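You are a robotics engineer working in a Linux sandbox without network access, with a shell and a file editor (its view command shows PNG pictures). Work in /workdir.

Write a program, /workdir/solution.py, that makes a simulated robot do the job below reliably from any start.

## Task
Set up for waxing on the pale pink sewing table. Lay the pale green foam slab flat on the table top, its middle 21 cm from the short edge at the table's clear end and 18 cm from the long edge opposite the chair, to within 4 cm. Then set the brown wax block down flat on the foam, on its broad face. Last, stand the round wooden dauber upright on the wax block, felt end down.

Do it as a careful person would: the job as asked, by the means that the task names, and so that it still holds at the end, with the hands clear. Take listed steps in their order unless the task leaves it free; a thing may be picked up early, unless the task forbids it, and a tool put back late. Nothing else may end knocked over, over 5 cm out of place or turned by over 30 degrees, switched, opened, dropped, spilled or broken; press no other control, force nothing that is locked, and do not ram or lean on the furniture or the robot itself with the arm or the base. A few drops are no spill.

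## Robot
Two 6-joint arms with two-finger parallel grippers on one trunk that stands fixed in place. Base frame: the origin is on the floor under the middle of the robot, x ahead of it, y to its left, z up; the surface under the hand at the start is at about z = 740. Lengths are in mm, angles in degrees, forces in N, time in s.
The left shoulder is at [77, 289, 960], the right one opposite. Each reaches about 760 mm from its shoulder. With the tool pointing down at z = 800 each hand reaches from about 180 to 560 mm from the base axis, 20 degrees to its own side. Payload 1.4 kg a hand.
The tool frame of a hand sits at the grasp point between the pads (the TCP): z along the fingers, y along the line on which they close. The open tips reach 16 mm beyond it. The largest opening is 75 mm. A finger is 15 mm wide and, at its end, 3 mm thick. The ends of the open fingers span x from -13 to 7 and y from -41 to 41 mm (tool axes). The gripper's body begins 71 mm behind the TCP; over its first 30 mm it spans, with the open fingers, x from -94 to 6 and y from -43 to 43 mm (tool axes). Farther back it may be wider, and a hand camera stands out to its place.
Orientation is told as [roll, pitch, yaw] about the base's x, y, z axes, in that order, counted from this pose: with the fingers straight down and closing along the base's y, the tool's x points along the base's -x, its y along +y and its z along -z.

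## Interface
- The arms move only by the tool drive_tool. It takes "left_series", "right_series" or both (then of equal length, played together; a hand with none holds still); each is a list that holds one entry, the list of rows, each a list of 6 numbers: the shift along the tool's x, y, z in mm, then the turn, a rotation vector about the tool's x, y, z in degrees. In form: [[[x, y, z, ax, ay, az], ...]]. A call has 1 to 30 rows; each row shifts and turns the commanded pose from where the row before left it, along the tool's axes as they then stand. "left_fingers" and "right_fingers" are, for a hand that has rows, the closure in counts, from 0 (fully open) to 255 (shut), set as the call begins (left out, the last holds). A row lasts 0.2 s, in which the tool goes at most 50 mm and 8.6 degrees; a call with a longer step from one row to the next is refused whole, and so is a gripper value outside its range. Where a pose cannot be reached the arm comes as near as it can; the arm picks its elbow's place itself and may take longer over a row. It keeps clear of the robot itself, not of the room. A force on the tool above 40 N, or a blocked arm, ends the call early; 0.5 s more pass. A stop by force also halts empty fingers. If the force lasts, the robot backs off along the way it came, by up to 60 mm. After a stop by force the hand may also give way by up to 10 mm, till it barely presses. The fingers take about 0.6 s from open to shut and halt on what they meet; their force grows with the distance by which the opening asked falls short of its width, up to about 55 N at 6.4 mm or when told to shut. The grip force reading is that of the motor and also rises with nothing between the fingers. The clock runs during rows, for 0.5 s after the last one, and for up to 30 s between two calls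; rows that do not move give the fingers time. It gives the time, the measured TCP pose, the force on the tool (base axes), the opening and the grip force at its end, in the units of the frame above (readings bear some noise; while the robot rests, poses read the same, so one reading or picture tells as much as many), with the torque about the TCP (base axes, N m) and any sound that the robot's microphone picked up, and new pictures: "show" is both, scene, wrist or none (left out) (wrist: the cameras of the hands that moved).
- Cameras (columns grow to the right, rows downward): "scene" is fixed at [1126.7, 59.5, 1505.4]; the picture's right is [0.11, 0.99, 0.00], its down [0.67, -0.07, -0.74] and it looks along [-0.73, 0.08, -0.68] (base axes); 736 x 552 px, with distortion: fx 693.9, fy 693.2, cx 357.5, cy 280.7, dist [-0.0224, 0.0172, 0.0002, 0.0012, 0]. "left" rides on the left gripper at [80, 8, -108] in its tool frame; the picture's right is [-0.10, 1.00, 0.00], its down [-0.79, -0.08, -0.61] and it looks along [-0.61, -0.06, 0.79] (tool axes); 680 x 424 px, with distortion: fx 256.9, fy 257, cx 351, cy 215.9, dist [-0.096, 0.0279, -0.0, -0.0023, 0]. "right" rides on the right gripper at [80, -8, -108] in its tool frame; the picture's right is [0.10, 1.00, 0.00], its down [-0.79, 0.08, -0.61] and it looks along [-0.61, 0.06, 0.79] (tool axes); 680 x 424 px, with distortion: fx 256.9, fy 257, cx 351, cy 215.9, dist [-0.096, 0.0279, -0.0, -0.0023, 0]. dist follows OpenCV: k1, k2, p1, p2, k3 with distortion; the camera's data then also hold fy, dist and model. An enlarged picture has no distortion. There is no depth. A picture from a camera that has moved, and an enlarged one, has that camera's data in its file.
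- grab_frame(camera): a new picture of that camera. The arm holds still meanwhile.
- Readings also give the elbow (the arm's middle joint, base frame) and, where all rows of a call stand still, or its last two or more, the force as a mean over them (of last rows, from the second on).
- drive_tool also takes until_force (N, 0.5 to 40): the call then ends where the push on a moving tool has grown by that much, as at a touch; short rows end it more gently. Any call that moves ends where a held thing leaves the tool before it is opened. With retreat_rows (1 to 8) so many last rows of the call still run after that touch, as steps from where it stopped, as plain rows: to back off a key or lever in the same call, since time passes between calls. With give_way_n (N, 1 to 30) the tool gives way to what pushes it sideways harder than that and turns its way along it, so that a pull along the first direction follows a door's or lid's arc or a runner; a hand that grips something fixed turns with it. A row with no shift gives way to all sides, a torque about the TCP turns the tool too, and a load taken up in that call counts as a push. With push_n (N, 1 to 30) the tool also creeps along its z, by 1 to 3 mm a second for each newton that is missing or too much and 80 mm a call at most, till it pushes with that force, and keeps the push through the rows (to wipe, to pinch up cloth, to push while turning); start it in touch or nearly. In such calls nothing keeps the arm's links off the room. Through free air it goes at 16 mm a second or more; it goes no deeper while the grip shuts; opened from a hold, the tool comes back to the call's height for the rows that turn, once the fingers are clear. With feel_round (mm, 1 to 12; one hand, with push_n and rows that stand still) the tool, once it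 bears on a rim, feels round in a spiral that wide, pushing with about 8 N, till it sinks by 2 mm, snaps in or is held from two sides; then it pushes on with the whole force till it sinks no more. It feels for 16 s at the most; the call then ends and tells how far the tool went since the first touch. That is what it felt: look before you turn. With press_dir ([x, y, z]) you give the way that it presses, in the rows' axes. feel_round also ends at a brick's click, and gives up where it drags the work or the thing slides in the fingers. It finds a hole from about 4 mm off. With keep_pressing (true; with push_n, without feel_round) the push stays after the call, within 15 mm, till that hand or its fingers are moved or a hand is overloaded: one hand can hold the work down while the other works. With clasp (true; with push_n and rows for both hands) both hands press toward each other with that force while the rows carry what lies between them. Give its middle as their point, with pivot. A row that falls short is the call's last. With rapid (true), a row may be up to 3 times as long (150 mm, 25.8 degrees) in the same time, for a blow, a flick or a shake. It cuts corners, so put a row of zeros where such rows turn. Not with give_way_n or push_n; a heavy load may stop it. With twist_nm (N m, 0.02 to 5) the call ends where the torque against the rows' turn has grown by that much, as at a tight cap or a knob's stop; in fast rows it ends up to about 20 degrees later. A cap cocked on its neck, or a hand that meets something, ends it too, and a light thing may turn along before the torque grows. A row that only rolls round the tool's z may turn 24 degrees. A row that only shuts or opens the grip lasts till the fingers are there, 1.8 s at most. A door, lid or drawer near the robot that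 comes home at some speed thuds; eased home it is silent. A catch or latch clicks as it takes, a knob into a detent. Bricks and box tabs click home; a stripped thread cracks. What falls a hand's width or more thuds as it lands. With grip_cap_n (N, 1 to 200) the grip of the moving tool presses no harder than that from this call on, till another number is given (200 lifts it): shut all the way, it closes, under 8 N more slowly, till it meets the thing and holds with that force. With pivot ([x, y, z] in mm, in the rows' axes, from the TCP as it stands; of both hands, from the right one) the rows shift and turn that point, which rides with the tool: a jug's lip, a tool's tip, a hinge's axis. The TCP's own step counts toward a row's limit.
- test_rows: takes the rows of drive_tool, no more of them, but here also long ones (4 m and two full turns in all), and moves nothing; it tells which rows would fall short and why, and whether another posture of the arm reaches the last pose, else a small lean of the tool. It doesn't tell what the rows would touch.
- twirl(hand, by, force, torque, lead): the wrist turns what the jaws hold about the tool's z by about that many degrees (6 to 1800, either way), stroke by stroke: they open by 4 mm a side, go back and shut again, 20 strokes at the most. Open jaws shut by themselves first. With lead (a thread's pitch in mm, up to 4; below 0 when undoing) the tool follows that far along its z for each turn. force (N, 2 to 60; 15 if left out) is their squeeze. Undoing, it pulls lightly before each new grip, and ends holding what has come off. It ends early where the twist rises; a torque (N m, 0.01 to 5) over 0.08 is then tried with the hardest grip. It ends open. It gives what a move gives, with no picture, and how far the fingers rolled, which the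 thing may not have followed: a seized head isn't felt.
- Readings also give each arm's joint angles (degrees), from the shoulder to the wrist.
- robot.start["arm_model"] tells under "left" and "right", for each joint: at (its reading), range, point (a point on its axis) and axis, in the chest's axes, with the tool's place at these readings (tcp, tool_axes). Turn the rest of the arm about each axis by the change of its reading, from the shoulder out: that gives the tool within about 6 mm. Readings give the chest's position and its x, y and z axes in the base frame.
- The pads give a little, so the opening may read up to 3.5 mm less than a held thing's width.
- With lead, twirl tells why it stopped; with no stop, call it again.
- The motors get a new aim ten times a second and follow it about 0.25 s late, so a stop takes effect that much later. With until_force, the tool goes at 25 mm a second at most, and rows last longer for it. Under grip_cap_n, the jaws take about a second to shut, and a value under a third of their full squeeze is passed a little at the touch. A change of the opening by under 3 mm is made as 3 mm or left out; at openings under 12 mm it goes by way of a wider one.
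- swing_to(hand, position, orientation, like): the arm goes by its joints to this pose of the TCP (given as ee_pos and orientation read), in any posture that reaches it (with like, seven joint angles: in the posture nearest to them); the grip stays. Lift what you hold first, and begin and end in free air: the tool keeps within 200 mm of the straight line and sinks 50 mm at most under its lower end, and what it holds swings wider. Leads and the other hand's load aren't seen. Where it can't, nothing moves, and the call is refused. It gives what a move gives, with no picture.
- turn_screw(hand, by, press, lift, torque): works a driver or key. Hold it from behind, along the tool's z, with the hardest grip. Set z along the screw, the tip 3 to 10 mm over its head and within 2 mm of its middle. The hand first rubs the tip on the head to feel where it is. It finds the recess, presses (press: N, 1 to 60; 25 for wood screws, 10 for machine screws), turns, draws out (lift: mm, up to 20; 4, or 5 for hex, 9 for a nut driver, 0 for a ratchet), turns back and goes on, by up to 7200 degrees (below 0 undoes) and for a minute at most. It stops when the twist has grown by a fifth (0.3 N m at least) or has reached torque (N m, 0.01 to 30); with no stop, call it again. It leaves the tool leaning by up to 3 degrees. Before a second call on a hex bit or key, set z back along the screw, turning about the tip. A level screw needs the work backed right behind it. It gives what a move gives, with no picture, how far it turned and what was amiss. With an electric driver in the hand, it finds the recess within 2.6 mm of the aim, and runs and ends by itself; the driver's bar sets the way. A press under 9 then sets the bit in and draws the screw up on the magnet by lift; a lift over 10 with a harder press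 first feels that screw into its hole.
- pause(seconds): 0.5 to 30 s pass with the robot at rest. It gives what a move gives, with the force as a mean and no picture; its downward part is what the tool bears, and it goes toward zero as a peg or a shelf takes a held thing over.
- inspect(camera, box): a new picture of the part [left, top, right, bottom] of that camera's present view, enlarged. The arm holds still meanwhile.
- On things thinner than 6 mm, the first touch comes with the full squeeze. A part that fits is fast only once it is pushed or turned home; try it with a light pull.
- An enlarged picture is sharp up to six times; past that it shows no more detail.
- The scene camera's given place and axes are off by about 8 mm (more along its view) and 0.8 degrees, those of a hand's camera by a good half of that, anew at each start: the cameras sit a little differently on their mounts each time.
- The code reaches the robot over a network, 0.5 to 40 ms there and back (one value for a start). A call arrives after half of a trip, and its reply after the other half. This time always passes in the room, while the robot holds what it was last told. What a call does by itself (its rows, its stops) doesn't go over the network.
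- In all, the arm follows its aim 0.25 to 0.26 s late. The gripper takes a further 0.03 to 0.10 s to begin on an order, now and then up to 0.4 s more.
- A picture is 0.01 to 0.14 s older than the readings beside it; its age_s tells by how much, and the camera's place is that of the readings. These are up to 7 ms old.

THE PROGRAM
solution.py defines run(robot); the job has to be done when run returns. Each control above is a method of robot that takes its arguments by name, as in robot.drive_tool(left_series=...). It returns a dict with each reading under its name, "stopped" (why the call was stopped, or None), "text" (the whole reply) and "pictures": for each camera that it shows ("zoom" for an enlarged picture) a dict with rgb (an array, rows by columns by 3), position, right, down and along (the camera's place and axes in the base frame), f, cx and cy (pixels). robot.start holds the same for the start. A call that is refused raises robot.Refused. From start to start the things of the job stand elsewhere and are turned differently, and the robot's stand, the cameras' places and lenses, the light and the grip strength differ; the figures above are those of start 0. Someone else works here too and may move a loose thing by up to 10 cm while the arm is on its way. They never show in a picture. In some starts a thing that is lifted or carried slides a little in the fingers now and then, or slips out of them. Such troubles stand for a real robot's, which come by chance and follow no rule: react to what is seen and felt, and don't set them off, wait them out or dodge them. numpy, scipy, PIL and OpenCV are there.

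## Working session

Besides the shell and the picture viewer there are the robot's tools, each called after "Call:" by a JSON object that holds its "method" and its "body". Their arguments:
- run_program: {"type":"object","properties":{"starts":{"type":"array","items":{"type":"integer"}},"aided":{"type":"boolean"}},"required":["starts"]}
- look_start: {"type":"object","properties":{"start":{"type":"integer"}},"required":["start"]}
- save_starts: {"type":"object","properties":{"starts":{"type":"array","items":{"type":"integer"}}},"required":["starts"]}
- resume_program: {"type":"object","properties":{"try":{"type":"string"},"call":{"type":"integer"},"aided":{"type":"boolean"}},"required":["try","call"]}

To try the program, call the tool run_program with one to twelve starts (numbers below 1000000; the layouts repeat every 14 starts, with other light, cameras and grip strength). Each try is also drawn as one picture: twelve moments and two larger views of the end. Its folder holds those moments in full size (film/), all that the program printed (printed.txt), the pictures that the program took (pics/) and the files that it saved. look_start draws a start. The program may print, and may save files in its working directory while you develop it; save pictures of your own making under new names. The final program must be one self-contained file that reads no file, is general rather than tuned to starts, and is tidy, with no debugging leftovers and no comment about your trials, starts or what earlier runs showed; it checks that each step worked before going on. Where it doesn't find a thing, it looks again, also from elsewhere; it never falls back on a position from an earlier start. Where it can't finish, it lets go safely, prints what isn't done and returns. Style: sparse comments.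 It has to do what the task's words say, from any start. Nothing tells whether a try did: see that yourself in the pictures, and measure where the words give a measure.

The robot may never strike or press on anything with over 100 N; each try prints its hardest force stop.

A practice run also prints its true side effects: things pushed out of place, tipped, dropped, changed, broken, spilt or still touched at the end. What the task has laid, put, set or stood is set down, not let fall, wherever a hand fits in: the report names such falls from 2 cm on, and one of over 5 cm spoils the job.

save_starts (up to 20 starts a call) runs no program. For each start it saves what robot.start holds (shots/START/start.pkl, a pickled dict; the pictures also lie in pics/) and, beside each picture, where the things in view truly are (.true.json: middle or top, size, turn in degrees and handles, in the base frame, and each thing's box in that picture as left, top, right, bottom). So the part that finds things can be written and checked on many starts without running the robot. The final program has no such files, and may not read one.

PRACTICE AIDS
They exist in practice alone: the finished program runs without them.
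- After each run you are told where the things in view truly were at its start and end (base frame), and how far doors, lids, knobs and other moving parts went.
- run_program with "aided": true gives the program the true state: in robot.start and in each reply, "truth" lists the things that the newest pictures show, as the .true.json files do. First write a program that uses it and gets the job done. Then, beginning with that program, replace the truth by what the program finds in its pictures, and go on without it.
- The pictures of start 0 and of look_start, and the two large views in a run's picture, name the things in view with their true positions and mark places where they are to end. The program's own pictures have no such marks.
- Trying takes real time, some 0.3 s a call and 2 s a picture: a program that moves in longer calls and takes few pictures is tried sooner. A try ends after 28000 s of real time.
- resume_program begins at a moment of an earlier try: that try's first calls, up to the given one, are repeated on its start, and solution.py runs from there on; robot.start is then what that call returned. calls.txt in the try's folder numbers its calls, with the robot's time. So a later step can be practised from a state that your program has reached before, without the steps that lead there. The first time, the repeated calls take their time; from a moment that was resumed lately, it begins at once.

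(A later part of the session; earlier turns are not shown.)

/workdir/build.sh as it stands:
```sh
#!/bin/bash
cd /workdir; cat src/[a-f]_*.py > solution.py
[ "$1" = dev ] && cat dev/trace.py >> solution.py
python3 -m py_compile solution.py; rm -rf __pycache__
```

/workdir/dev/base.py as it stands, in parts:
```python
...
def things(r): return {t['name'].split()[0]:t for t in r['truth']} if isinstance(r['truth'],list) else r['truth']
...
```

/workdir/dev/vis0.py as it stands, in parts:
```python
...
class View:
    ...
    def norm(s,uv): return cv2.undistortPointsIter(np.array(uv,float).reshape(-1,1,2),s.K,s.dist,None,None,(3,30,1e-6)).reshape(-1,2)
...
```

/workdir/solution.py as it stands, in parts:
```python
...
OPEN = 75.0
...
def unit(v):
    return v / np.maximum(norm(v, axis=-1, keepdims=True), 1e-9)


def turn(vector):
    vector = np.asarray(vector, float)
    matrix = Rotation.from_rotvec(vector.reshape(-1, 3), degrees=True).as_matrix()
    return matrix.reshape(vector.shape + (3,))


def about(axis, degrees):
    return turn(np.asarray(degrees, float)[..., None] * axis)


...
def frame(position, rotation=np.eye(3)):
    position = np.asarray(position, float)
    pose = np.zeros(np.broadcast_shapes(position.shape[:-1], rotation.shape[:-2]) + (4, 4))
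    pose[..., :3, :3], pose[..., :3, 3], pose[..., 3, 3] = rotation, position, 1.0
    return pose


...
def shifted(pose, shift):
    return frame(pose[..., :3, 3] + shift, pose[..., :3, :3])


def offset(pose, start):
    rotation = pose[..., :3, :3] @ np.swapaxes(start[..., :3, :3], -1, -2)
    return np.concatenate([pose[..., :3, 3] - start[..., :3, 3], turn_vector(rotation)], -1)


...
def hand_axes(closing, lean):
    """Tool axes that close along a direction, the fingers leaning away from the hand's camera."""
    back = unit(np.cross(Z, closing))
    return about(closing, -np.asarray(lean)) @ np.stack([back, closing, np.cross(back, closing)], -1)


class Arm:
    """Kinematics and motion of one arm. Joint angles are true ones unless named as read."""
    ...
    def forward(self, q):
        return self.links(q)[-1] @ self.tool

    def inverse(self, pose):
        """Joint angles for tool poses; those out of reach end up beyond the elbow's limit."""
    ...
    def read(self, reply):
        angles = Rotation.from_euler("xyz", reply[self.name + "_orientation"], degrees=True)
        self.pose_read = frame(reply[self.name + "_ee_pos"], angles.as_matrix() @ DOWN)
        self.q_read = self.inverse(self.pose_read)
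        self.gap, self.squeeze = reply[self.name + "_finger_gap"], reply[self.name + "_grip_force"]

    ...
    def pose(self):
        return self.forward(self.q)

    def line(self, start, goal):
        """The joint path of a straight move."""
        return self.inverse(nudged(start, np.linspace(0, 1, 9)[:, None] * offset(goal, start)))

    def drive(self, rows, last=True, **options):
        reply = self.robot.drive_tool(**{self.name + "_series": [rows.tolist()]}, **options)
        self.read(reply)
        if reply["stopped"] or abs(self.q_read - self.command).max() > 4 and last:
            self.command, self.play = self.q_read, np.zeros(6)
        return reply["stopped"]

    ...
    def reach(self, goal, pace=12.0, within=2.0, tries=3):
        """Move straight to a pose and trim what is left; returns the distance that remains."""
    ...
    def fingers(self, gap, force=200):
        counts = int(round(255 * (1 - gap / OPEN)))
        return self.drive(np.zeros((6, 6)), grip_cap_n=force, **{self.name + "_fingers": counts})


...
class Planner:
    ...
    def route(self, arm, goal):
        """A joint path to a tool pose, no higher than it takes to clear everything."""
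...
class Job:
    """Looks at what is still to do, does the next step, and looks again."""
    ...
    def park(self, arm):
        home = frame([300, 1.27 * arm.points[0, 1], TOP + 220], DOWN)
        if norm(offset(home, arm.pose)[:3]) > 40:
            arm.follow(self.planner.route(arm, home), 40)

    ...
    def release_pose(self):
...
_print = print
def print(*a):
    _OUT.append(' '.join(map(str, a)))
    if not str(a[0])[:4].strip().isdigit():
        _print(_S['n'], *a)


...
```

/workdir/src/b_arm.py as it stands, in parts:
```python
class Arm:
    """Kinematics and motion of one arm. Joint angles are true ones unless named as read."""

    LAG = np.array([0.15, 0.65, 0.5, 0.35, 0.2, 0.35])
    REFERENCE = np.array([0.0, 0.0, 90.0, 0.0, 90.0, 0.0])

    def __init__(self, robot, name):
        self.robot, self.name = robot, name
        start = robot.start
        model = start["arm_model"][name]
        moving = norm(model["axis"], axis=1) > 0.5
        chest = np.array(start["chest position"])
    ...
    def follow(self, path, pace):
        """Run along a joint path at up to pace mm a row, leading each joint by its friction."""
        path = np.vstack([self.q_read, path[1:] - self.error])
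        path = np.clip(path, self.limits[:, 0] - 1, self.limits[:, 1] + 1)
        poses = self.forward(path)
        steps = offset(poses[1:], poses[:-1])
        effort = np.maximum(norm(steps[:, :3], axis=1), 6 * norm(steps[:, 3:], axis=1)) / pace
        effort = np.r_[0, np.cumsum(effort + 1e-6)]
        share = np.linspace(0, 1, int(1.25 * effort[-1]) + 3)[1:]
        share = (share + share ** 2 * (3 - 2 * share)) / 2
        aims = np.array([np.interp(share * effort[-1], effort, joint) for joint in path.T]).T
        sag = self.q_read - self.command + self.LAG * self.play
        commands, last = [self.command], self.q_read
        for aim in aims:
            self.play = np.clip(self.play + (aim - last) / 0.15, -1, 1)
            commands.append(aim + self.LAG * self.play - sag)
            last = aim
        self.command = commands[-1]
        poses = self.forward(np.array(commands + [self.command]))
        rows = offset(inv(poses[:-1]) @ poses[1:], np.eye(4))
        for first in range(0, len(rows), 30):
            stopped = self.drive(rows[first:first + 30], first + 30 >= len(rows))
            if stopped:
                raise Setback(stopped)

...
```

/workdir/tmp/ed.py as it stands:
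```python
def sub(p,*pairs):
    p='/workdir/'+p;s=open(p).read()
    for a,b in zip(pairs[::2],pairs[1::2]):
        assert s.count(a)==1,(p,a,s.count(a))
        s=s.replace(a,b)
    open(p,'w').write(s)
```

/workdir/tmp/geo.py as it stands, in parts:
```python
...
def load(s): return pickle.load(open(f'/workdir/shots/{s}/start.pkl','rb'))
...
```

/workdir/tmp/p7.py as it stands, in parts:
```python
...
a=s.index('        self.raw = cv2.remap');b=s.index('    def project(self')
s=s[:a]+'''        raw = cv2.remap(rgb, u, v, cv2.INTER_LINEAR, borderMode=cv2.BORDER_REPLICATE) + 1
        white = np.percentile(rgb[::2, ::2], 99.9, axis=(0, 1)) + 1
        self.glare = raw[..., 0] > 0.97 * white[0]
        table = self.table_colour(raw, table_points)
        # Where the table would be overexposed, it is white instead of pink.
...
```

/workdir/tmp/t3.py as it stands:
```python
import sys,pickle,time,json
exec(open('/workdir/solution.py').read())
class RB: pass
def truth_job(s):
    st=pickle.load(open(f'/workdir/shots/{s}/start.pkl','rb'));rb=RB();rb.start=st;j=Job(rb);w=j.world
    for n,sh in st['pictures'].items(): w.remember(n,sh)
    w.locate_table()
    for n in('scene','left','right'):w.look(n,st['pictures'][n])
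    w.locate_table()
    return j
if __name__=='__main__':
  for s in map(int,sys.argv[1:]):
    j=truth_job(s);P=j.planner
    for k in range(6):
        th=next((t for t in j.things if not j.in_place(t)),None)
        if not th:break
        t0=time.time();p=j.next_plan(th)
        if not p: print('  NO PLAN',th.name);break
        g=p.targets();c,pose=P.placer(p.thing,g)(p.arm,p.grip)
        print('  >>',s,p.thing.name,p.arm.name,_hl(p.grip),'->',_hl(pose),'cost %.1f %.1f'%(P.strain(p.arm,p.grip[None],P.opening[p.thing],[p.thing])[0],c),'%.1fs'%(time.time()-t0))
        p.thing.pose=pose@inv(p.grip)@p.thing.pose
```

```bash
cd /workdir/tmp && cat > j1.py <<'E'
import sys,pickle,builtins
exec(open('/workdir/solution.py').read())
class RB: pass
def joints(run,name):
    L=pickle.load(open(f'/workdir/runs/{run}/log.pkl','rb'))
    rb=RB();rb.start=L[0][2];a=Arm(rb,name);cmd=a.pose_read.copy();out=[];qc=a.q_read.copy()
    for n,(k,kw,r) in enumerate(L[1:],1):
        if k=='drive_tool' and name+'_series' in kw:
            rows=np.array(kw[name+'_series'][0]);q0=a.q_read.copy();c0=a.inverse(cmd)
            for row in rows: cmd=cmd@frame(row[:3],turn(row[3:]))
            a.read(r);qc=a.inverse(cmd)
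            out.append((n,len(rows),qc-c0,a.q_read-q0,a.q_read-qc,a.q_read.copy(),r['stopped']))
            if r['stopped']: cmd=a.pose_read.copy()
    return out
if __name__=='__main__':
    np.set_printoptions(precision=2,suppress=True,linewidth=220,formatter={'float':lambda x:'%6.2f'%x})
    lo,hi=int(sys.argv[3]),int(sys.argv[4])
    for n,m,dc,dq,e,q,s in joints(sys.argv[1],sys.argv[2]):
        if lo<=n<=hi: builtins.print('%3d %2d'%(n,m),'dc',dc,'dq',dq,'q-c',e)
E
python3 j1.py 017_start52 left 30 70
```

```text
 31  7 dc [  0.05   1.40   2.10  -2.29   0.38   0.08] dq [  0.07   0.98   1.30  -2.10   0.00   0.12] q-c [ -0.08  -1.41   0.12  -0.09  -0.18   0.02]
 32  6 dc [  0.00   0.00   0.00   0.00   0.00   0.00] dq [  0.01   0.53  -0.04  -0.10   0.02   0.03] q-c [ -0.06  -0.87   0.07  -0.18  -0.16   0.04]
 33 10 dc [ -4.67  -3.97  -8.09  13.42   0.60  -5.95] dq [ -4.29  -2.08  -7.98  13.51   0.37  -5.55] q-c [  0.32   1.01   0.19  -0.10  -0.40   0.44]
 36  6 dc [  0.00   0.00   0.00   0.00   0.00   0.00] dq [ -0.13  -0.18   0.06  -0.00   0.19  -0.10] q-c [  0.19   0.83   0.24  -0.10  -0.20   0.33]
 37 13 dc [ 43.12   8.63 -19.16  -2.41  31.14  71.00] dq [ 42.86   7.35 -19.53  -2.06  30.92  70.51] q-c [ -0.06  -0.45  -0.13   0.25  -0.43  -0.15]
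 40  7 dc [  0.48   2.38   4.32  -5.28   0.12   0.15] dq [  0.36   2.39   4.03  -4.92   0.21   0.28] q-c [ -0.18  -0.44  -0.42   0.61  -0.33  -0.02]
 41  3 dc [  0.12  -0.03  -1.71  -0.36  -0.21  -0.43] dq [  0.12   0.04  -1.51  -0.48  -0.02  -0.28] q-c [ -0.18  -0.38  -0.22   0.49  -0.14   0.14]
 42  3 dc [  0.00  -0.22   1.80   0.40  -0.17   0.45] dq [  0.15   0.15   1.57   0.37  -0.03   0.13] q-c [ -0.04  -0.00  -0.44   0.46   0.00  -0.18]
 45  6 dc [ -0.04   2.54   0.22  -4.01  -0.21   0.21] dq [ -0.02   1.83   0.23  -4.04   0.01   0.08] q-c [ -0.02  -0.71  -0.44   0.43   0.22  -0.31]
 46  3 dc [  0.01   0.50  -0.01   1.01  -0.17   0.12] dq [  0.01   0.57   0.46   0.61  -0.05   0.32] q-c [ -0.02  -0.64   0.04   0.04   0.34  -0.11]
 47  3 dc [ -0.02  -0.34  -1.46  -1.00  -0.05  -0.66] dq [ -0.06   0.04  -1.02  -0.69  -0.32  -0.37] q-c [ -0.06  -0.26   0.47   0.35   0.08   0.18]
 49  4 dc [ -0.04  -0.87   1.59   1.07   0.59   0.49] dq [ -0.05   0.04   0.52   0.91   0.06   0.07] q-c [ -0.07   0.65  -0.59   0.19  -0.46  -0.25]
 50  4 dc [  0.06  -0.51   0.07  -1.24   0.26   0.20] dq [  0.05  -0.45   1.11  -1.64   0.28   0.30] q-c [ -0.08   0.72   0.45  -0.20  -0.43  -0.14]
 51  3 dc [ -0.04   1.32  -2.05   1.80  -0.20  -0.73] dq [  0.05   0.43  -2.91   2.59   0.01  -0.46] q-c [ -0.00  -0.17  -0.41   0.59  -0.23   0.13]
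 52  6 dc [  0.00   0.00   0.00   0.00   0.00   0.00] dq [  0.02   0.06  -0.25   0.09   0.17   0.02] q-c [  0.01  -0.11  -0.67   0.68  -0.05   0.15]
 53 10 dc [ -0.61  -6.29  -3.74   8.99  -0.06  -0.53] dq [ -0.44  -5.33  -2.19   7.78  -0.05  -0.66] q-c [  0.18   0.86   0.89  -0.53  -0.04   0.03]
 56  6 dc [  0.00   0.00   0.00   0.00   0.00   0.00] dq [ -0.07   0.10  -0.44   0.34   0.00   0.03] q-c [  0.11   0.96   0.45  -0.19  -0.04   0.06]
 57  3 dc [ -0.09  -0.59   2.49  -1.63  -0.45   1.15] dq [ -0.02  -0.19   1.09  -0.77  -0.05   0.77] q-c [  0.18   1.35  -0.95   0.68   0.36  -0.32]
 60  7 dc [  0.27   3.77   2.89  -5.56  -0.15  -0.36] dq [  0.14   1.84   3.16  -5.58  -0.21   0.07] q-c [  0.05  -0.58  -0.67   0.66   0.30   0.12]
 61  3 dc [ -0.01   0.63  -1.20   0.05   0.14  -0.61] dq [  0.13   0.88  -0.64  -0.39   0.08  -0.46] q-c [  0.19  -0.34  -0.11   0.22   0.24   0.27]
 64  7 dc [  0.28   2.33   2.23  -3.08  -0.12   1.13] dq [ -0.01   1.72   2.45  -3.24  -0.41   0.63] q-c [ -0.10  -0.95   0.11   0.05  -0.05  -0.22]
 65  3 dc [  0.18   0.61  -2.15   0.67   0.75  -0.62] dq [  0.16   1.07  -2.14   0.75   0.58  -0.32] q-c [ -0.12  -0.50   0.12   0.13  -0.23   0.08]
 67  6 dc [  0.00   0.00   0.00   0.00   0.00   0.00] dq [ -0.04   0.22  -0.62   0.37   0.06  -0.23] q-c [ -0.15  -0.28  -0.51   0.50  -0.16  -0.15]
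 68  6 dc [ -0.01  -2.95  -1.45   3.34  -0.00  -0.01] dq [  0.07  -0.78  -1.27   3.17   0.08   0.01] q-c [ -0.07   1.89  -0.33   0.33  -0.09  -0.13]
 70 13 dc [-13.53 -24.76  35.92 -11.31  -0.63 -13.51] dq [-13.35 -25.38  35.72 -11.19  -0.54 -12.94] q-c [  0.10   1.26  -0.53   0.46   0.01   0.45]
```

```bash
cd /workdir/tmp && cat > j2.py <<'E'
from j1 import *
import glob,os
np.set_printoptions(precision=2,suppress=True,linewidth=220,formatter={'float':lambda x:'%6.2f'%x})
for run in sorted(glob.glob('/workdir/runs/01[67]_*')):
    run=os.path.basename(run)
    for name in('left','right'):
        J=joints(run,name)
        # regress the change of q-c on the change of direction, short moves only
        A=[];still=[]
        for p,c in zip(J,J[1:]):
            if abs(c[2]).max()<1e-3: still.append(c[3])
            elif abs(c[2]).max()<9: A.append((np.sign(c[2])*(abs(c[2])>1)-np.sign(p[2])*(abs(p[2])>1),c[4]-p[4],(abs(c[2])>1)&(abs(p[2])>1)))
        A=np.array(A)
        if len(A)<5: continue
        k=[-(A[:,0,i]*A[:,1,i]*A[:,2,i]).sum()/max((A[:,0,i]**2*A[:,2,i]).sum(),1e-9) for i in range(6)]
        builtins.print(run,name[0],len(A),'lag',np.array(k),'still',np.sqrt(np.mean(np.square(still),0)) if still else '')
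E
python3 j2.py; cd ..; cat runs/01[67]_*/trace.txt | grep ' reach ' | sed 's/.*miss \[//; s/\].*//' | awk '{d=sqrt($1*$1+$2*$2+$3*$3); h[int(d)]++} END{for(i=0;i<14;i++) printf "%d:%d ", i,h[i]; print ""}'
```

```text
016_start42 l 13 lag [ -0.00   0.32   0.19   0.12  -0.00  -0.00] still [  0.14   0.18   0.30   0.44   0.14   0.14]
016_start42 r 11 lag [ -0.00   0.87   0.24   0.09  -0.00  -0.00] still [  0.15   0.21   0.77   0.54   0.09   0.15]
016_start43 l 6 lag [  0.16   0.42   0.62   0.18   0.28   0.29] still [  0.18   0.23   0.76   1.47   0.16   0.44]
016_start44 l 6 lag [  0.19   0.56   0.41   0.59   0.32   0.24] still [  0.03   0.15   0.27   0.63   0.22   0.13]
016_start44 r 13 lag [ -0.00   0.80   0.28   0.13  -0.00  -0.00] still [  0.07   0.13   0.45   0.38   0.13   0.15]
016_start46 l 16 lag [  0.33   0.52   0.32   0.27   0.40   0.49] still [  0.05   0.06   0.23   0.43   0.14   0.12]
016_start46 r 5 lag [ -0.00  -0.00   0.11   0.08  -0.00  -0.00] still [  0.15   0.17   0.17   0.34   0.23   0.21]
016_start47 l 22 lag [ -0.00   0.65   0.42   0.68  -0.00   0.29] still [  0.04   0.29   0.40   0.53   0.25   0.21]
016_start47 r 8 lag [ -0.00   0.89   0.45   0.24  -0.00   0.39] still [  0.21   0.39   0.29   0.11   0.07   0.19]
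016_start48 l 26 lag [  0.16   0.67   0.14   0.21  -0.00   0.31] still [  0.07   0.28   0.44   0.36   0.10   0.22]
016_start48 r 13 lag [ -0.00   0.90   0.49   0.86   0.24   0.32] still [  0.17   0.61   0.34   1.57   0.78   0.16]
016_start49 l 7 lag [  0.15   0.86   0.68  -0.00   0.31   0.29] still [  0.06   0.37   0.13   0.85   0.20   0.30]
016_start49 r 14 lag [ -0.00   0.79   0.33   0.27  -0.00   0.26] still [  0.13   0.26   0.54   0.31   0.08   0.11]
016_start50 l 17 lag [  0.06   0.45   0.19   0.50   0.16   0.18] still [  0.04   0.12   0.23   0.44   0.10   0.05]
016_start50 r 8 lag [ -0.00   0.65   0.51   0.40  -0.00   0.09] still [  0.07   0.18   0.77   0.39   0.27   0.13]
016_start51 l 8 lag [  0.13   0.65   0.17  -0.00  -0.00   0.42] still [  0.09   0.11   0.22   0.51   0.10   0.26]
016_start51 r 20 lag [ -0.00   0.62  -0.03   0.11  -0.00   0.27] still [  0.07   0.16   0.39   0.42   0.06   0.22]
016_start52 l 20 lag [  0.22   0.75   0.35   0.26   0.37   0.41] still [  0.06   0.13   0.38   0.52   0.20   0.15]
016_start52 r 7 lag [  0.20   0.93   0.02  -0.01  -0.00  -0.00] still [  0.13   0.29   0.22   0.24   0.21   0.11]
016_start54 l 8 lag [  0.11   0.01   0.61  -0.00   0.27   0.22] still [  0.08   0.01   0.05   0.29   0.17   0.12]
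016_start54 r 15 lag [ -0.00   0.71   0.18   0.31  -0.00   0.33] still [  0.08   0.23   0.34   0.26   0.10   0.16]
016_start55 l 11 lag [  0.25   0.67   0.45   0.10   0.39   0.42] still [  0.06   0.18   0.15   0.32   0.71   0.11]
016_start55 r 8 lag [  0.25  -0.00   0.09   0.16  -0.00   0.34] still [  0.01   0.24   0.22   0.37   0.21   0.02]
017_start41 l 6 lag [  0.16   0.73   0.58   0.21   0.32   0.30] still [  0.11   0.08   0.09   0.36   0.23   0.30]
017_start41 r 11 lag [ -0.00   0.44   0.39   0.32  -0.00   0.19] still [  0.14   0.13   0.16   0.21   0.21   0.08]
017_start43 l 6 lag [  0.15   0.35   0.56   0.00  -0.00   0.34] still [  0.03   0.10   0.09   0.07   0.03   0.03]
017_start43 r 16 lag [ -0.00   0.49   0.23   0.23  -0.00  -0.00] still [  0.12   0.13   0.36   0.25   0.14   0.13]
017_start45 l 8 lag [ -0.00   0.59   0.40  -0.00  -0.00  -0.00] still [  0.31   0.17   0.34   0.76   0.58   0.31]
017_start45 r 11 lag [ -0.00   0.38   0.34   0.31  -0.00   0.31] still [  0.10   0.26   0.16   0.26   0.14   0.17]
017_start47 l 21 lag [ -0.00   0.78   0.43   0.60   0.11   0.27] still [  0.05   0.20   0.37   0.50   0.14   0.08]
017_start47 r 6 lag [ -0.00  -0.00  -0.00  -0.10  -0.00   0.23] still [  0.16   0.32   0.15   0.17   0.11   0.04]
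017_start48 l 7 lag [ -0.00   0.43   0.25  -0.00  -0.00  -0.00] still [  0.13   0.23   0.19   0.71   0.14   0.13]
017_start48 r 13 lag [  0.09  -0.01   0.23   0.17  -0.00   0.21] still [  0.04   0.34   0.33   0.38   0.09   0.28]
017_start52 l 24 lag [ -0.00   0.92   0.27   0.05  -0.00   0.26] still [  0.07   0.25   0.34   0.42   0.14   0.22]
017_start52 r 5 lag [ -0.00  -0.00   0.33   0.10   0.20   0.26] still [  0.14   0.31   0.19   0.07   0.07   0.03]
017_start53 l 7 lag [  0.15   0.38   0.49   0.58  -0.00   0.30] still [  0.07   0.27   0.03   0.26   0.13   0.02]
017_start53 r 12 lag [ -0.00   0.71   0.43   0.27  -0.00   0.16] still [  0.10   0.20   0.28   0.26   0.18   0.09]
017_start55 l 7 lag [  0.24   0.65   0.33   0.67   0.38   0.40] still [  0.07   0.07   0.11   0.83   0.16   0.03]
017_start55 r 12 lag [  0.32   0.50   0.64   0.67  -0.00   0.25] still [  0.14   0.28   0.38   0.29   0.19   0.05]
0:41 1:115 2:87 3:39 4:9 5:9 6:8 7:11 8:8 9:8 10:6 11:2 12:1 13:0 
```

```bash
cd /workdir && cat > dev/e10.py <<'E'


def follow(self, path, pace):
    path = np.vstack([self.q_read, path[1:] - self.error])
    poses = self.forward(path)
    steps = offset(poses[1:], poses[:-1])
    effort = np.maximum(norm(steps[:, :3], axis=1), 6 * norm(steps[:, 3:], axis=1)) / pace
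    effort = np.r_[0, np.cumsum(effort + 1e-6)]
    share = np.linspace(0, 1, int(1.25 * effort[-1]) + self.MIN)[1:]
    share = (share + share ** 2 * (3 - 2 * share)) / 2
    aims = np.array([np.interp(share * effort[-1], effort, joint) for joint in path.T]).T
    sag = self.q_read - self.command + self.LAG * self.play
    commands, last = [self.command], self.q_read
    for aim in aims:
        self.play = np.clip(self.play + (aim - last) / self.W, -1, 1)
        commands.append(aim + self.LAG * self.play - sag)
        last = aim
    self.command = commands[-1]
    poses = self.forward(np.array(commands + [self.command] * self.STILL))
    rows = offset(inv(poses[:-1]) @ poses[1:], np.eye(4))
    for first in range(0, len(rows), 30):
        self.drive(rows[first:first + 30], first + 30 >= len(rows))


def run(robot):
    Arm.follow = follow
    LA, LB = np.array([0.15, 0.65, 0.5, 0.35, 0.2, 0.35]), np.array([0.13, 0.58, 0.35, 0.27, 0.2, 0.28])
    V = dict(A=(LA, 3, 1, .15), B=(LB, 3, 1, .15), C=(LB, 6, 2, .15), D=(LA, 6, 2, .15), E=(LB, 4, 2, .4), F=(LA, 6, 2, .4))
    rng = np.random.default_rng(int(robot.start['left_ee_pos'][0] * 10))
    arm = Arm(robot, 'left'); res = {k: [] for k in V}
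    for rep in range(10):
        g = frame([rng.uniform(380, 520), rng.uniform(30, 200), rng.uniform(860, 880)], hand_axes(about(Z, rng.uniform(-80, 30)) @ Y, rng.uniform(0, 25)))
        for k in rng.permutation(list(V)):
            arm.LAG, arm.MIN, arm.STILL, arm.W = V[k]
            arm.follow(arm.line(arm.pose, g @ frame(-35 * Z + rng.normal(0, 3, 3))), 30)
            m = []
            for i in range(3):
                arm.follow(arm.line(arm.pose, g), 7)
                m.append(norm(offset(g, arm.pose)[:3]))
            p = arm.pose; arm.drive(np.zeros((5, 6))); m.append(norm(offset(p, arm.pose)[:3])); m.append(norm(offset(g, arm.pose)[:3]))
            res[k].append(m)
    for k in V: _print(k, np.sqrt(np.mean(np.square(res[k]), 0)), np.max(res[k], 0))
E
./build.sh dev; cat dev/e10.py >> solution.py
```

```text
(no output)
```

Call:
{"method": "run_program", "body": {"starts": [52,48,44], "aided": true}}

```text
start 52: the program ran to its end; ended at 575 s after 300 calls; force stops 0; side effects: none; picture: runs/018_start52/film.png
truly, at the start (base frame, mm): foam block middle [673.0, 28.0, 751.0]; second sewing table top top [523.0, 297.0, 740.0], turned -135.0 degrees; leather wax block middle [414.0, -31.0, 751.0], turned 100.0 degrees; felt dauber middle [525.0, -200.0, 773.0], turned -77.0 degrees
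truly, at the end (base frame, mm): foam block middle [673.0, 28.0, 751.0]; second sewing table top top [523.0, 297.0, 740.0], turned -135.0 degrees; leather wax block middle [414.0, -31.0, 751.0], turned 100.0 degrees; felt dauber middle [525.0, -200.0, 773.0], turned -77.0 degrees
A [1.9 1.7 2.9 0.2 2.8] [3.5 2.7 4.9 0.5 5.1]
B [3.5 3.4 2.1 0.3 2.2] [8.  9.4 4.6 0.9 4.8]
C [3.3 2.2 2.1 0.1 2.1] [5.1 3.6 3.1 0.1 3.1]
D [2.9 2.4 3.3 0.1 3.3] [6.4 6.3 7.8 0.1 7.7]
E [7.2 3.2 3.7 0.2 3.7] [19.5  7.8 10.5  0.6 10.5]
F [6.7 4.3 3.9 0.2 4. ] [19.9 12.4 11.   0.5 11. ]

start 48: the program ran to its end; ended at 570 s after 301 calls; force stops 0; side effects: none; picture: runs/018_start48/film.png
truly, at the start (base frame, mm): foam block middle [673.0, 28.0, 751.0]; second sewing table top top [523.0, 297.0, 740.0], turned -135.0 degrees; leather wax block middle [479.0, -114.0, 751.0], turned 134.0 degrees; felt dauber middle [637.0, -156.0, 773.0], turned 75.0 degrees
truly, at the end (base frame, mm): foam block middle [673.0, 28.0, 751.0]; second sewing table top top [523.0, 297.0, 740.0], turned -135.0 degrees; leather wax block middle [479.0, -114.0, 751.0], turned 134.0 degrees; felt dauber middle [637.0, -156.0, 773.0], turned 75.0 degrees
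A [3.9 4.4 2.8 0.3 2.8] [10.4  9.7  5.9  0.7  5.9]
B [3.5 2.4 2.  0.2 2. ] [7.1 5.1 4.3 0.4 4.4]
C [14.   5.   1.9  0.1  1.8] [43.6 15.1  3.9  0.1  4. ]
D [10.4  2.9  5.3  0.1  5.3] [32.5  7.3 15.8  0.1 15.7]
E [3.9 3.  4.4 0.1 4.4] [ 8.3  5.5 13.   0.1 13. ]
F [2.8 2.4 2.8 0.1 2.8] [6.3 5.3 7.2 0.2 7.2]

start 44: the program ran to its end; ended at 570 s after 300 calls; force stops 0; side effects: none; picture: runs/018_start44/film.png
truly, at the start (base frame, mm): foam block middle [673.0, -43.0, 751.0]; second sewing table top top [523.0, 226.0, 740.0], turned -135.0 degrees; leather wax block middle [463.0, -194.0, 751.0], turned 91.0 degrees; felt dauber middle [598.0, -264.0, 773.0], turned -159.0 degrees
truly, at the end (base frame, mm): foam block middle [673.0, -43.0, 751.0]; second sewing table top top [523.0, 226.0, 740.0], turned -135.0 degrees; leather wax block middle [463.0, -194.0, 751.0], turned 91.0 degrees; felt dauber middle [598.0, -264.0, 773.0], turned -159.0 degrees
A [3.4 2.8 3.6 0.1 3.6] [6.8 6.  8.4 0.3 8.6]
B [4.3 3.4 2.3 0.2 2.3] [8.9 7.5 3.6 0.4 3.7]
C [3.4 2.  2.  0.1 2. ] [4.7 3.5 3.1 0.1 3.1]
D [3.6 3.2 3.2 0.1 3.3] [6.8 4.9 4.5 0.2 4.6]
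E [4.  2.2 1.8 0.1 1.8] [7.8 3.4 3.3 0.1 3.4]
F [3.4 2.7 3.7 0.1 3.7] [7.3 4.3 9.1 0.2 9.2]
```

```bash
cd /workdir && ls runs/018_start48; head -5 runs/018_start48/calls.txt | cut -c1-300; grep -i -E "stop|short|block" runs/018_start48/calls.txt | head
```

```text
calls.txt
film
film.png
pics
printed.txt
solution.py
1 2.4 s drive_tool
2 4.5 s drive_tool
3 5.6 s drive_tool
4 6.7 s drive_tool
5 8.2 s drive_tool
```

```bash
cd /workdir && sed -i 's/    Arm.follow = follow/    Arm.follow = follow; robot = _Rec(robot)/; s/            res\[k\].append(m)/            res[k].append(m)\n            if m[0] > 9: _print(_S["n"], k, np.array(m), _hl(g), arm.q_read, [l[2]["text"][:160] for l in _S["log"][-5:-3]])/' dev/e10.py && echo "    _pk.dump(_S['log'], open('log.pkl', 'wb'))" >> dev/e10.py && ./build.sh dev; cat dev/e10.py >> solution.py
```

```text
(no output)
```

Call:
{"method": "run_program", "body": {"starts": [48], "aided": true}}

```text
start 48: the program ran to its end; ended at 570 s after 301 calls; force stops 0; side effects: none; picture: runs/019_start48/film.png
truly, at the start (base frame, mm): foam block middle [673.0, 28.0, 751.0]; second sewing table top top [523.0, 297.0, 740.0], turned -135.0 degrees; leather wax block middle [479.0, -114.0, 751.0], turned 134.0 degrees; felt dauber middle [637.0, -156.0, 773.0], turned 75.0 degrees
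truly, at the end (base frame, mm): foam block middle [673.0, 28.0, 751.0]; second sewing table top top [523.0, 297.0, 740.0], turned -135.0 degrees; leather wax block middle [479.0, -114.0, 751.0], turned 134.0 degrees; felt dauber middle [637.0, -156.0, 773.0], turned 75.0 degrees
156 B [24.7  4.4 10.6  0.1 10.7] [497.  76. 873.] h-3 l4 [25.6 71.4 17.9 88.1 91.4 21.8] ['time: 290.8\nleft_ee_pos: [478.7, 77.1, 895.0]\nleft_orientation: [0.3, -3.5, -3.4]\nleft_contact_force: [7.7, -4.0, 1.0]\nleft_wrist_torque: [0.12, 0.05, 0.0]\nleft', 'time: 291.7\nleft_ee_pos: [479.6, 77.3, 889.8]\nleft_orientation: [0.5, -3.1, -3.5]\nleft_contact_force: [4.2, -2.6, 0.2]\nleft_wrist_torque: [0.05, 0.0, 0.01]\nleft']
161 F [33.5  1.6 16.5  0.1 16.4] [497.  76. 873.] h-3 l4 [25.7 71.1 20.1 86.7 91.6 22.4] ['time: 298.6\nleft_ee_pos: [481.6, 84.3, 903.7]\nleft_orientation: [0.0, -3.9, -3.7]\nleft_contact_force: [2.8, -0.9, -1.3]\nleft_mean force: [3.71, -1.58, -1.47]\nle', 'time: 299.9\nleft_ee_pos: [483.0, 82.4, 902.2]\nleft_orientation: [-0.2, -4.4, -3.6]\nleft_contact_force: [-3.1, 1.9, -0.1]\nleft_wrist_torque: [0.01, 0.06, -0.06]\n']
A [2.8 2.5 4.1 0.6 3.7] [ 5.1  4.1 10.4  2.   8.7]
B [8.  1.9 4.1 0.1 4.1] [24.7  4.4 10.6  0.2 10.7]
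C [4.6 3.3 2.5 0.1 2.5] [8.8 7.2 4.9 0.2 4.9]
D [3.2 3.4 2.3 0.1 2.4] [8.1 9.5 3.4 0.1 3.4]
E [3.1 3.9 2.5 0.1 2.5] [ 5.4 11.   5.6  0.2  5.6]
F [10.9  2.9  6.3  0.1  6.3] [33.5  6.2 16.5  0.1 16.4]
```

```bash
cd /workdir/tmp && python3 - <<'E'
from ed import sub
sub('src/b_arm.py','LAG = np.array([0.15, 0.65, 0.5, 0.35, 0.2, 0.35])','LAG = np.array([0.13, 0.58, 0.35, 0.27, 0.2, 0.28])',
'int(1.25 * effort[-1]) + 3)','int(1.25 * effort[-1]) + 5)','commands + [self.command]))','commands + [self.command] * 2))')
E
cat ../dev/e8.py | head -40; cat t5.py
```

```text
def run(robot):
    robot=_Rec(robot);j=Job(robot);w=j.world;P=j.planner;f=j.foam;arm=j.arms['left']
    j.calibrate()
    def T():
        robot.grab_frame(camera='left');return np.array(_S['truth']['foam slab']['centre']),np.array(_S['truth']['foam slab']['corners'])
    def yaw(c): d=c[1]-c[0]+c[2]-c[3];return np.degrees(np.arctan2(d[1],d[0]))
    def soft(fn,*a,**k):
        try: return fn(*a,**k)
        except Setback as e: print('   (',str(e)[:70],')')
    for k,(mode,along,opening,depth,gap) in enumerate(VARIANTS):
        f.fresh=False;w.look('scene');j.find(f)
        out=unit((f.middle-arm.points[0])*[1,1,0]);want=np.cross(Z,out)
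        c=f.pose[:3,along]*[1,1,0];c=unit(c*np.sign(c@want))
        m=min([f.middle+sg*55*f.pose[:3,0] for sg in(-1,1)],key=lambda p:norm(p-arm.points[0]))
        for lean in (0,10,20,30,40):
            R=hand_axes(c,lean);g=frame(np.r_[m[:2],f.top-depth]-R@[1,0,16],R)
            if arm.room(arm.inverse(np.array([g,shifted(g,50*Z)]))).min()>3:break
        else: print('unreachable',VARIANTS[k]);continue
        print('lean',lean)
        arm.fingers(opening);j.travel(arm,shifted(g,45*Z));w.look('left')
        c0,k0=T();arm.reach(g,pace=6,tries=2);h0=arm.pose;F=_S['log'][-1][2]['left_contact_force']
        if mode=='pinch': arm.fingers(gap)
        g0=arm.gap,arm.squeeze;c1,k1=T()
        sh=unit((w.table.goal-f.middle)*[1,1,0])*(60 if norm(w.table.goal-f.middle)>150 else -60)
        if mode=='pinch':
            soft(arm.reach,shifted(g,45*Z),pace=8,tries=1);c2,k2=T()
            soft(arm.reach,shifted(g,45*Z+sh),pace=15,tries=1);soft(arm.reach,shifted(g,sh+depth*Z*.5),pace=8,tries=1)
        else:
            soft(arm.reach,shifted(g,sh),pace=8,tries=1);c2,k2=T()
        h3=arm.pose;g1=arm.gap,arm.squeeze;F2=_S['log'][-1][2].get('left_contact_force');arm.fingers(opening);soft(arm.reach,shifted(arm.pose,50*Z),pace=10,tries=1);c4,k4=T()
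        print('V',VARIANTS[k],_S['n'],'deep %.1f'%(depth-(h0[2,3]-g[2,3])),'F',F,F2,'grip',g0,g1,'close',(c1-c0).round(),'lift',(k2[:,2]-751).round(),'hand',(h3-h0)[:2,3].round(),'foam',(c4-c0).round(),'yaw %.0f'%(yaw(k4)-yaw(k0)))
    _pk.dump(_S['log'], open('log.pkl', 'wb'));open('trace.txt', 'w').write('\n'.join(_OUT) + '\n')
from t3 import *
import builtins
s=int(sys.argv[1]);j=truth_job(s);P=j.planner;w=j.world;f,wx,d=j.things
builtins.print(j.arms['left'].limits.T)
f.pose=frame(w.table.goal+11*Z,about(Z,30));wx.pose=frame(w.table.goal+33*Z)
for x,y in [(400,-100),(500,-200),(600,-250),(550,-50),(650,0),(520,200),(330,0),(700,-150)]:
    o=[]
    for yaw in range(0,360,30):
        d.pose=frame([x,y,TOP+18],about(Z,yaw)@about(Y,93))  # knob points along yaw
        p=P.plan(d,lambda:P.stacked(d));q=p or P.plan(d,P.aside(d,None,0))
        o.append('S'+p.arm.name[0] if p else 'a'+q.arm.name[0] if q else '..')
    builtins.print((x,y),round(w.table.inset(d.middle).min()),' '.join(o),flush=True)
```

```bash
cd /workdir && cat > dev/e11.py <<'E'


# practice only: the hand lets go on the way, to exercise the recovery
_place = Job.place
_rng = []


def place(j):
    w = j.world; arm, t = w.holder, w.held
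    if not _rng: _rng.append(np.random.default_rng(int(j.arms['left'].zero[0] + w.scene[0, 3] * 1000)))
    rng = _rng[0]
    if j.lifts[t] <= DROPS[j.things.index(t)] and not j.snags:
        arm.reach(shifted(arm.pose, 20 * Z), pace=7, tries=1)
        for o in j.arms.values():
            if o is not arm: j.park(o)
        path = j.planner.route(arm, shifted(j.release_pose(), 35 * Z))
        share = rng.uniform(*SHARE)
        arm.follow(path[:9 + int(25 * share) + 1], 22)
        if t is j.dauber:
            p = arm.pose; arm.reach(frame(p[:3, 3], about(unit(rng.normal(size=3) * [1, 1, 0]), 22) @ p[:3, :3]), tries=1)
        print('DROP', t.name, round(share, 2), arm.pose[:3, 3])
        arm.fingers(OPEN); arm.fingers(0, 25)
        j.snags = 1
    _place(j)


Job.place = place
DROPS, SHARE = (0, 1, 1), (0.2, 1.0)
E
./build.sh dev; cat dev/e11.py >> solution.py
```

```text
(no output)
```

Call:
{"method": "run_program", "body": {"starts": [0,1,2,3,4,5,7,8], "aided": true}}

```text
start 0: the program ran to its end; ended at 202 s after 102 calls; force stops 0; side effects: leather wax block was let fall 3 cm into its place; picture: runs/020_start0/film.png
truly, at the start (base frame, mm): foam block middle [673.0, -43.0, 751.0]; second sewing table top top [523.0, 226.0, 740.0], turned -135.0 degrees; leather wax block middle [313.0, -39.0, 751.0], turned -144.0 degrees; felt dauber middle [545.0, -159.0, 773.0], turned 63.0 degrees
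truly, at the end (base frame, mm): foam block middle [415.0, 38.0, 751.0]; second sewing table top top [523.0, 226.0, 740.0], turned -135.0 degrees; leather wax block middle [416.0, 35.0, 772.0], turned -145.0 degrees; felt dauber middle [419.0, 36.0, 816.0], turned 58.0 degrees
47 DROP wax block 0.99 [401.   38.9 823.7]
49 Setback: the wax block has slipped out
68 DROP dauber 0.43 [488.  -69.3 834.8]
70 Setback: the dauber has slipped out
102 Done.

start 1: the program ran to its end; ended at 208 s after 101 calls; force stops 0; side effects: none; picture: runs/020_start1/film.png
truly, at the start (base frame, mm): foam block middle [673.0, 28.0, 751.0]; second sewing table top top [523.0, 297.0, 740.0], turned -135.0 degrees; leather wax block middle [495.0, -92.0, 751.0], turned 37.0 degrees; felt dauber middle [559.0, -209.0, 773.0], turned -84.0 degrees
truly, at the end (base frame, mm): foam block middle [412.0, 113.0, 751.0]; second sewing table top top [523.0, 297.0, 740.0], turned -135.0 degrees; leather wax block middle [415.0, 102.0, 772.0], turned 37.0 degrees; felt dauber middle [417.0, 104.0, 816.0], turned -92.0 degrees
48 DROP wax block 0.94 [416.   99.8 824.8]
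50 Setback: the wax block has slipped out
68 DROP dauber 0.99 [384.9  54.9 845.4]
70 Setback: the dauber has slipped out
101 Done.

start 2: the program ran to its end; ended at 323 s after 172 calls; force stops 0; side effects: none; picture: runs/020_start2/film.png
truly, at the start (base frame, mm): foam block middle [673.0, -43.0, 751.0]; second sewing table top top [523.0, 226.0, 740.0], turned -135.0 degrees; leather wax block middle [463.0, -194.0, 751.0], turned 91.0 degrees; felt dauber middle [598.0, -264.0, 773.0], turned -159.0 degrees
truly, at the end (base frame, mm): foam block middle [414.0, 38.0, 751.0]; second sewing table top top [523.0, 226.0, 740.0], turned -135.0 degrees; leather wax block middle [416.0, 37.0, 772.0], turned 87.0 degrees; felt dauber middle [417.0, 38.0, 816.0], turned -67.0 degrees
43 Setback: the wax block has been moved
55 DROP wax block 0.29 [ 507.9 -135.5  789. ]
57 Setback: the wax block has slipped out
99 DROP dauber 0.76 [454.7 -13.  863.7]
101 Setback: the dauber has slipped out
106 Setback: the arm falls short
172 Done.

start 3: the program ran to its end; ended at 250 s after 123 calls; force stops 0; side effects: none; picture: runs/020_start3/film.png
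truly, at the start (base frame, mm): foam block middle [673.0, -43.0, 751.0]; second sewing table top top [523.0, 226.0, 740.0], turned -135.0 degrees; leather wax block middle [454.0, -201.0, 751.0], turned -110.0 degrees; felt dauber middle [576.0, -264.0, 773.0], turned -134.0 degrees
truly, at the end (base frame, mm): foam block middle [416.0, 41.0, 751.0]; second sewing table top top [523.0, 226.0, 740.0], turned -135.0 degrees; leather wax block middle [413.0, 41.0, 772.0], turned -52.0 degrees; felt dauber middle [413.0, 40.0, 816.0], turned 66.0 degrees
48 DROP wax block 0.72 [450.3 -40.  822.7]
50 Setback: the wax block has slipped out
91 DROP dauber 0.99 [407.2  21.3 845.1]
93 Setback: the dauber has slipped out
123 Done.

start 4: the program ran to its end; ended at 257 s after 133 calls; force stops 0; side effects: none; picture: runs/020_start4/film.png
truly, at the start (base frame, mm): foam block middle [638.0, 63.0, 751.0]; second sewing table top top [488.0, 332.0, 740.0], turned -135.0 degrees; leather wax block middle [414.0, -6.0, 751.0], turned -98.0 degrees; felt dauber middle [545.0, -90.0, 773.0], turned 149.0 degrees
truly, at the end (base frame, mm): foam block middle [381.0, 148.0, 751.0]; second sewing table top top [488.0, 332.0, 740.0], turned -135.0 degrees; leather wax block middle [382.0, 146.0, 772.0], turned -103.0 degrees; felt dauber middle [380.0, 147.0, 816.0], turned 142.0 degrees
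53 DROP wax block 0.71 [398.2 110.4 814.3]
55 Setback: the wax block has slipped out
96 DROP dauber 0.39 [447.4 -27.9 801.7]
98 Setback: the dauber has slipped out
133 Done.

start 5: the program ran to its end; ended at 278 s after 157 calls; force stops 0; side effects: none; picture: runs/020_start5/film.png
truly, at the start (base frame, mm): foam block middle [673.0, 28.0, 751.0]; second sewing table top top [523.0, 297.0, 740.0], turned -135.0 degrees; leather wax block middle [496.0, 81.0, 751.0], turned -7.0 degrees; felt dauber middle [590.0, -155.0, 773.0], turned -84.0 degrees
truly, at the end (base frame, mm): foam block middle [418.0, 108.0, 751.0]; second sewing table top top [523.0, 297.0, 740.0], turned -135.0 degrees; leather wax block middle [420.0, 107.0, 772.0], turned -7.0 degrees; felt dauber middle [418.0, 107.0, 816.0], turned -72.0 degrees
25 DROP wax block 0.21 [503.7 127.4 777.9]
27 Setback: the wax block has slipped out
123 DROP dauber 0.48 [482.2 -36.4 797.8]
125 Setback: the dauber has slipped out
157 Done.

start 7: the program ran to its end; ended at 294 s after 159 calls; force stops 0; side effects: none; picture: runs/020_start7/film.png
truly, at the start (base frame, mm): foam block middle [638.0, -8.0, 751.0]; second sewing table top top [488.0, 262.0, 740.0], turned -135.0 degrees; leather wax block middle [404.0, -165.0, 751.0], turned -58.0 degrees; felt dauber middle [591.0, -168.0, 773.0], turned 54.0 degrees
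truly, at the end (base frame, mm): foam block middle [379.0, 73.0, 751.0]; second sewing table top top [488.0, 262.0, 740.0], turned -135.0 degrees; leather wax block middle [382.0, 72.0, 772.0], turned -58.0 degrees; felt dauber middle [381.0, 74.0, 816.0], turned 12.0 degrees
47 DROP wax block 0.28 [ 421.3 -108.9  824.1]
49 Setback: the wax block has slipped out
89 DROP dauber 0.65 [437.7 -18.  813.5]
91 Setback: the dauber has slipped out
102 Setback: the dauber is not where it was
159 Done.

start 8: the program ran to its end; ended at 235 s after 124 calls; force stops 0; side effects: none; picture: runs/020_start8/film.png
truly, at the start (base frame, mm): foam block middle [638.0, 63.0, 751.0]; second sewing table top top [488.0, 332.0, 740.0], turned -135.0 degrees; leather wax block middle [462.0, -32.0, 751.0], turned 133.0 degrees; felt dauber middle [583.0, -171.0, 773.0], turned 148.0 degrees
truly, at the end (base frame, mm): foam block middle [381.0, 146.0, 751.0]; second sewing table top top [488.0, 332.0, 740.0], turned -135.0 degrees; leather wax block middle [382.0, 145.0, 772.0], turned 133.0 degrees; felt dauber middle [380.0, 148.0, 816.0], turned 150.0 degrees
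48 DROP wax block 0.61 [432.2  86.6 812.7]
50 Setback: the wax block has slipped out
91 DROP dauber 0.43 [531.  -25.7 830.2]
93 Setback: the dauber has slipped out
124 Done.
```

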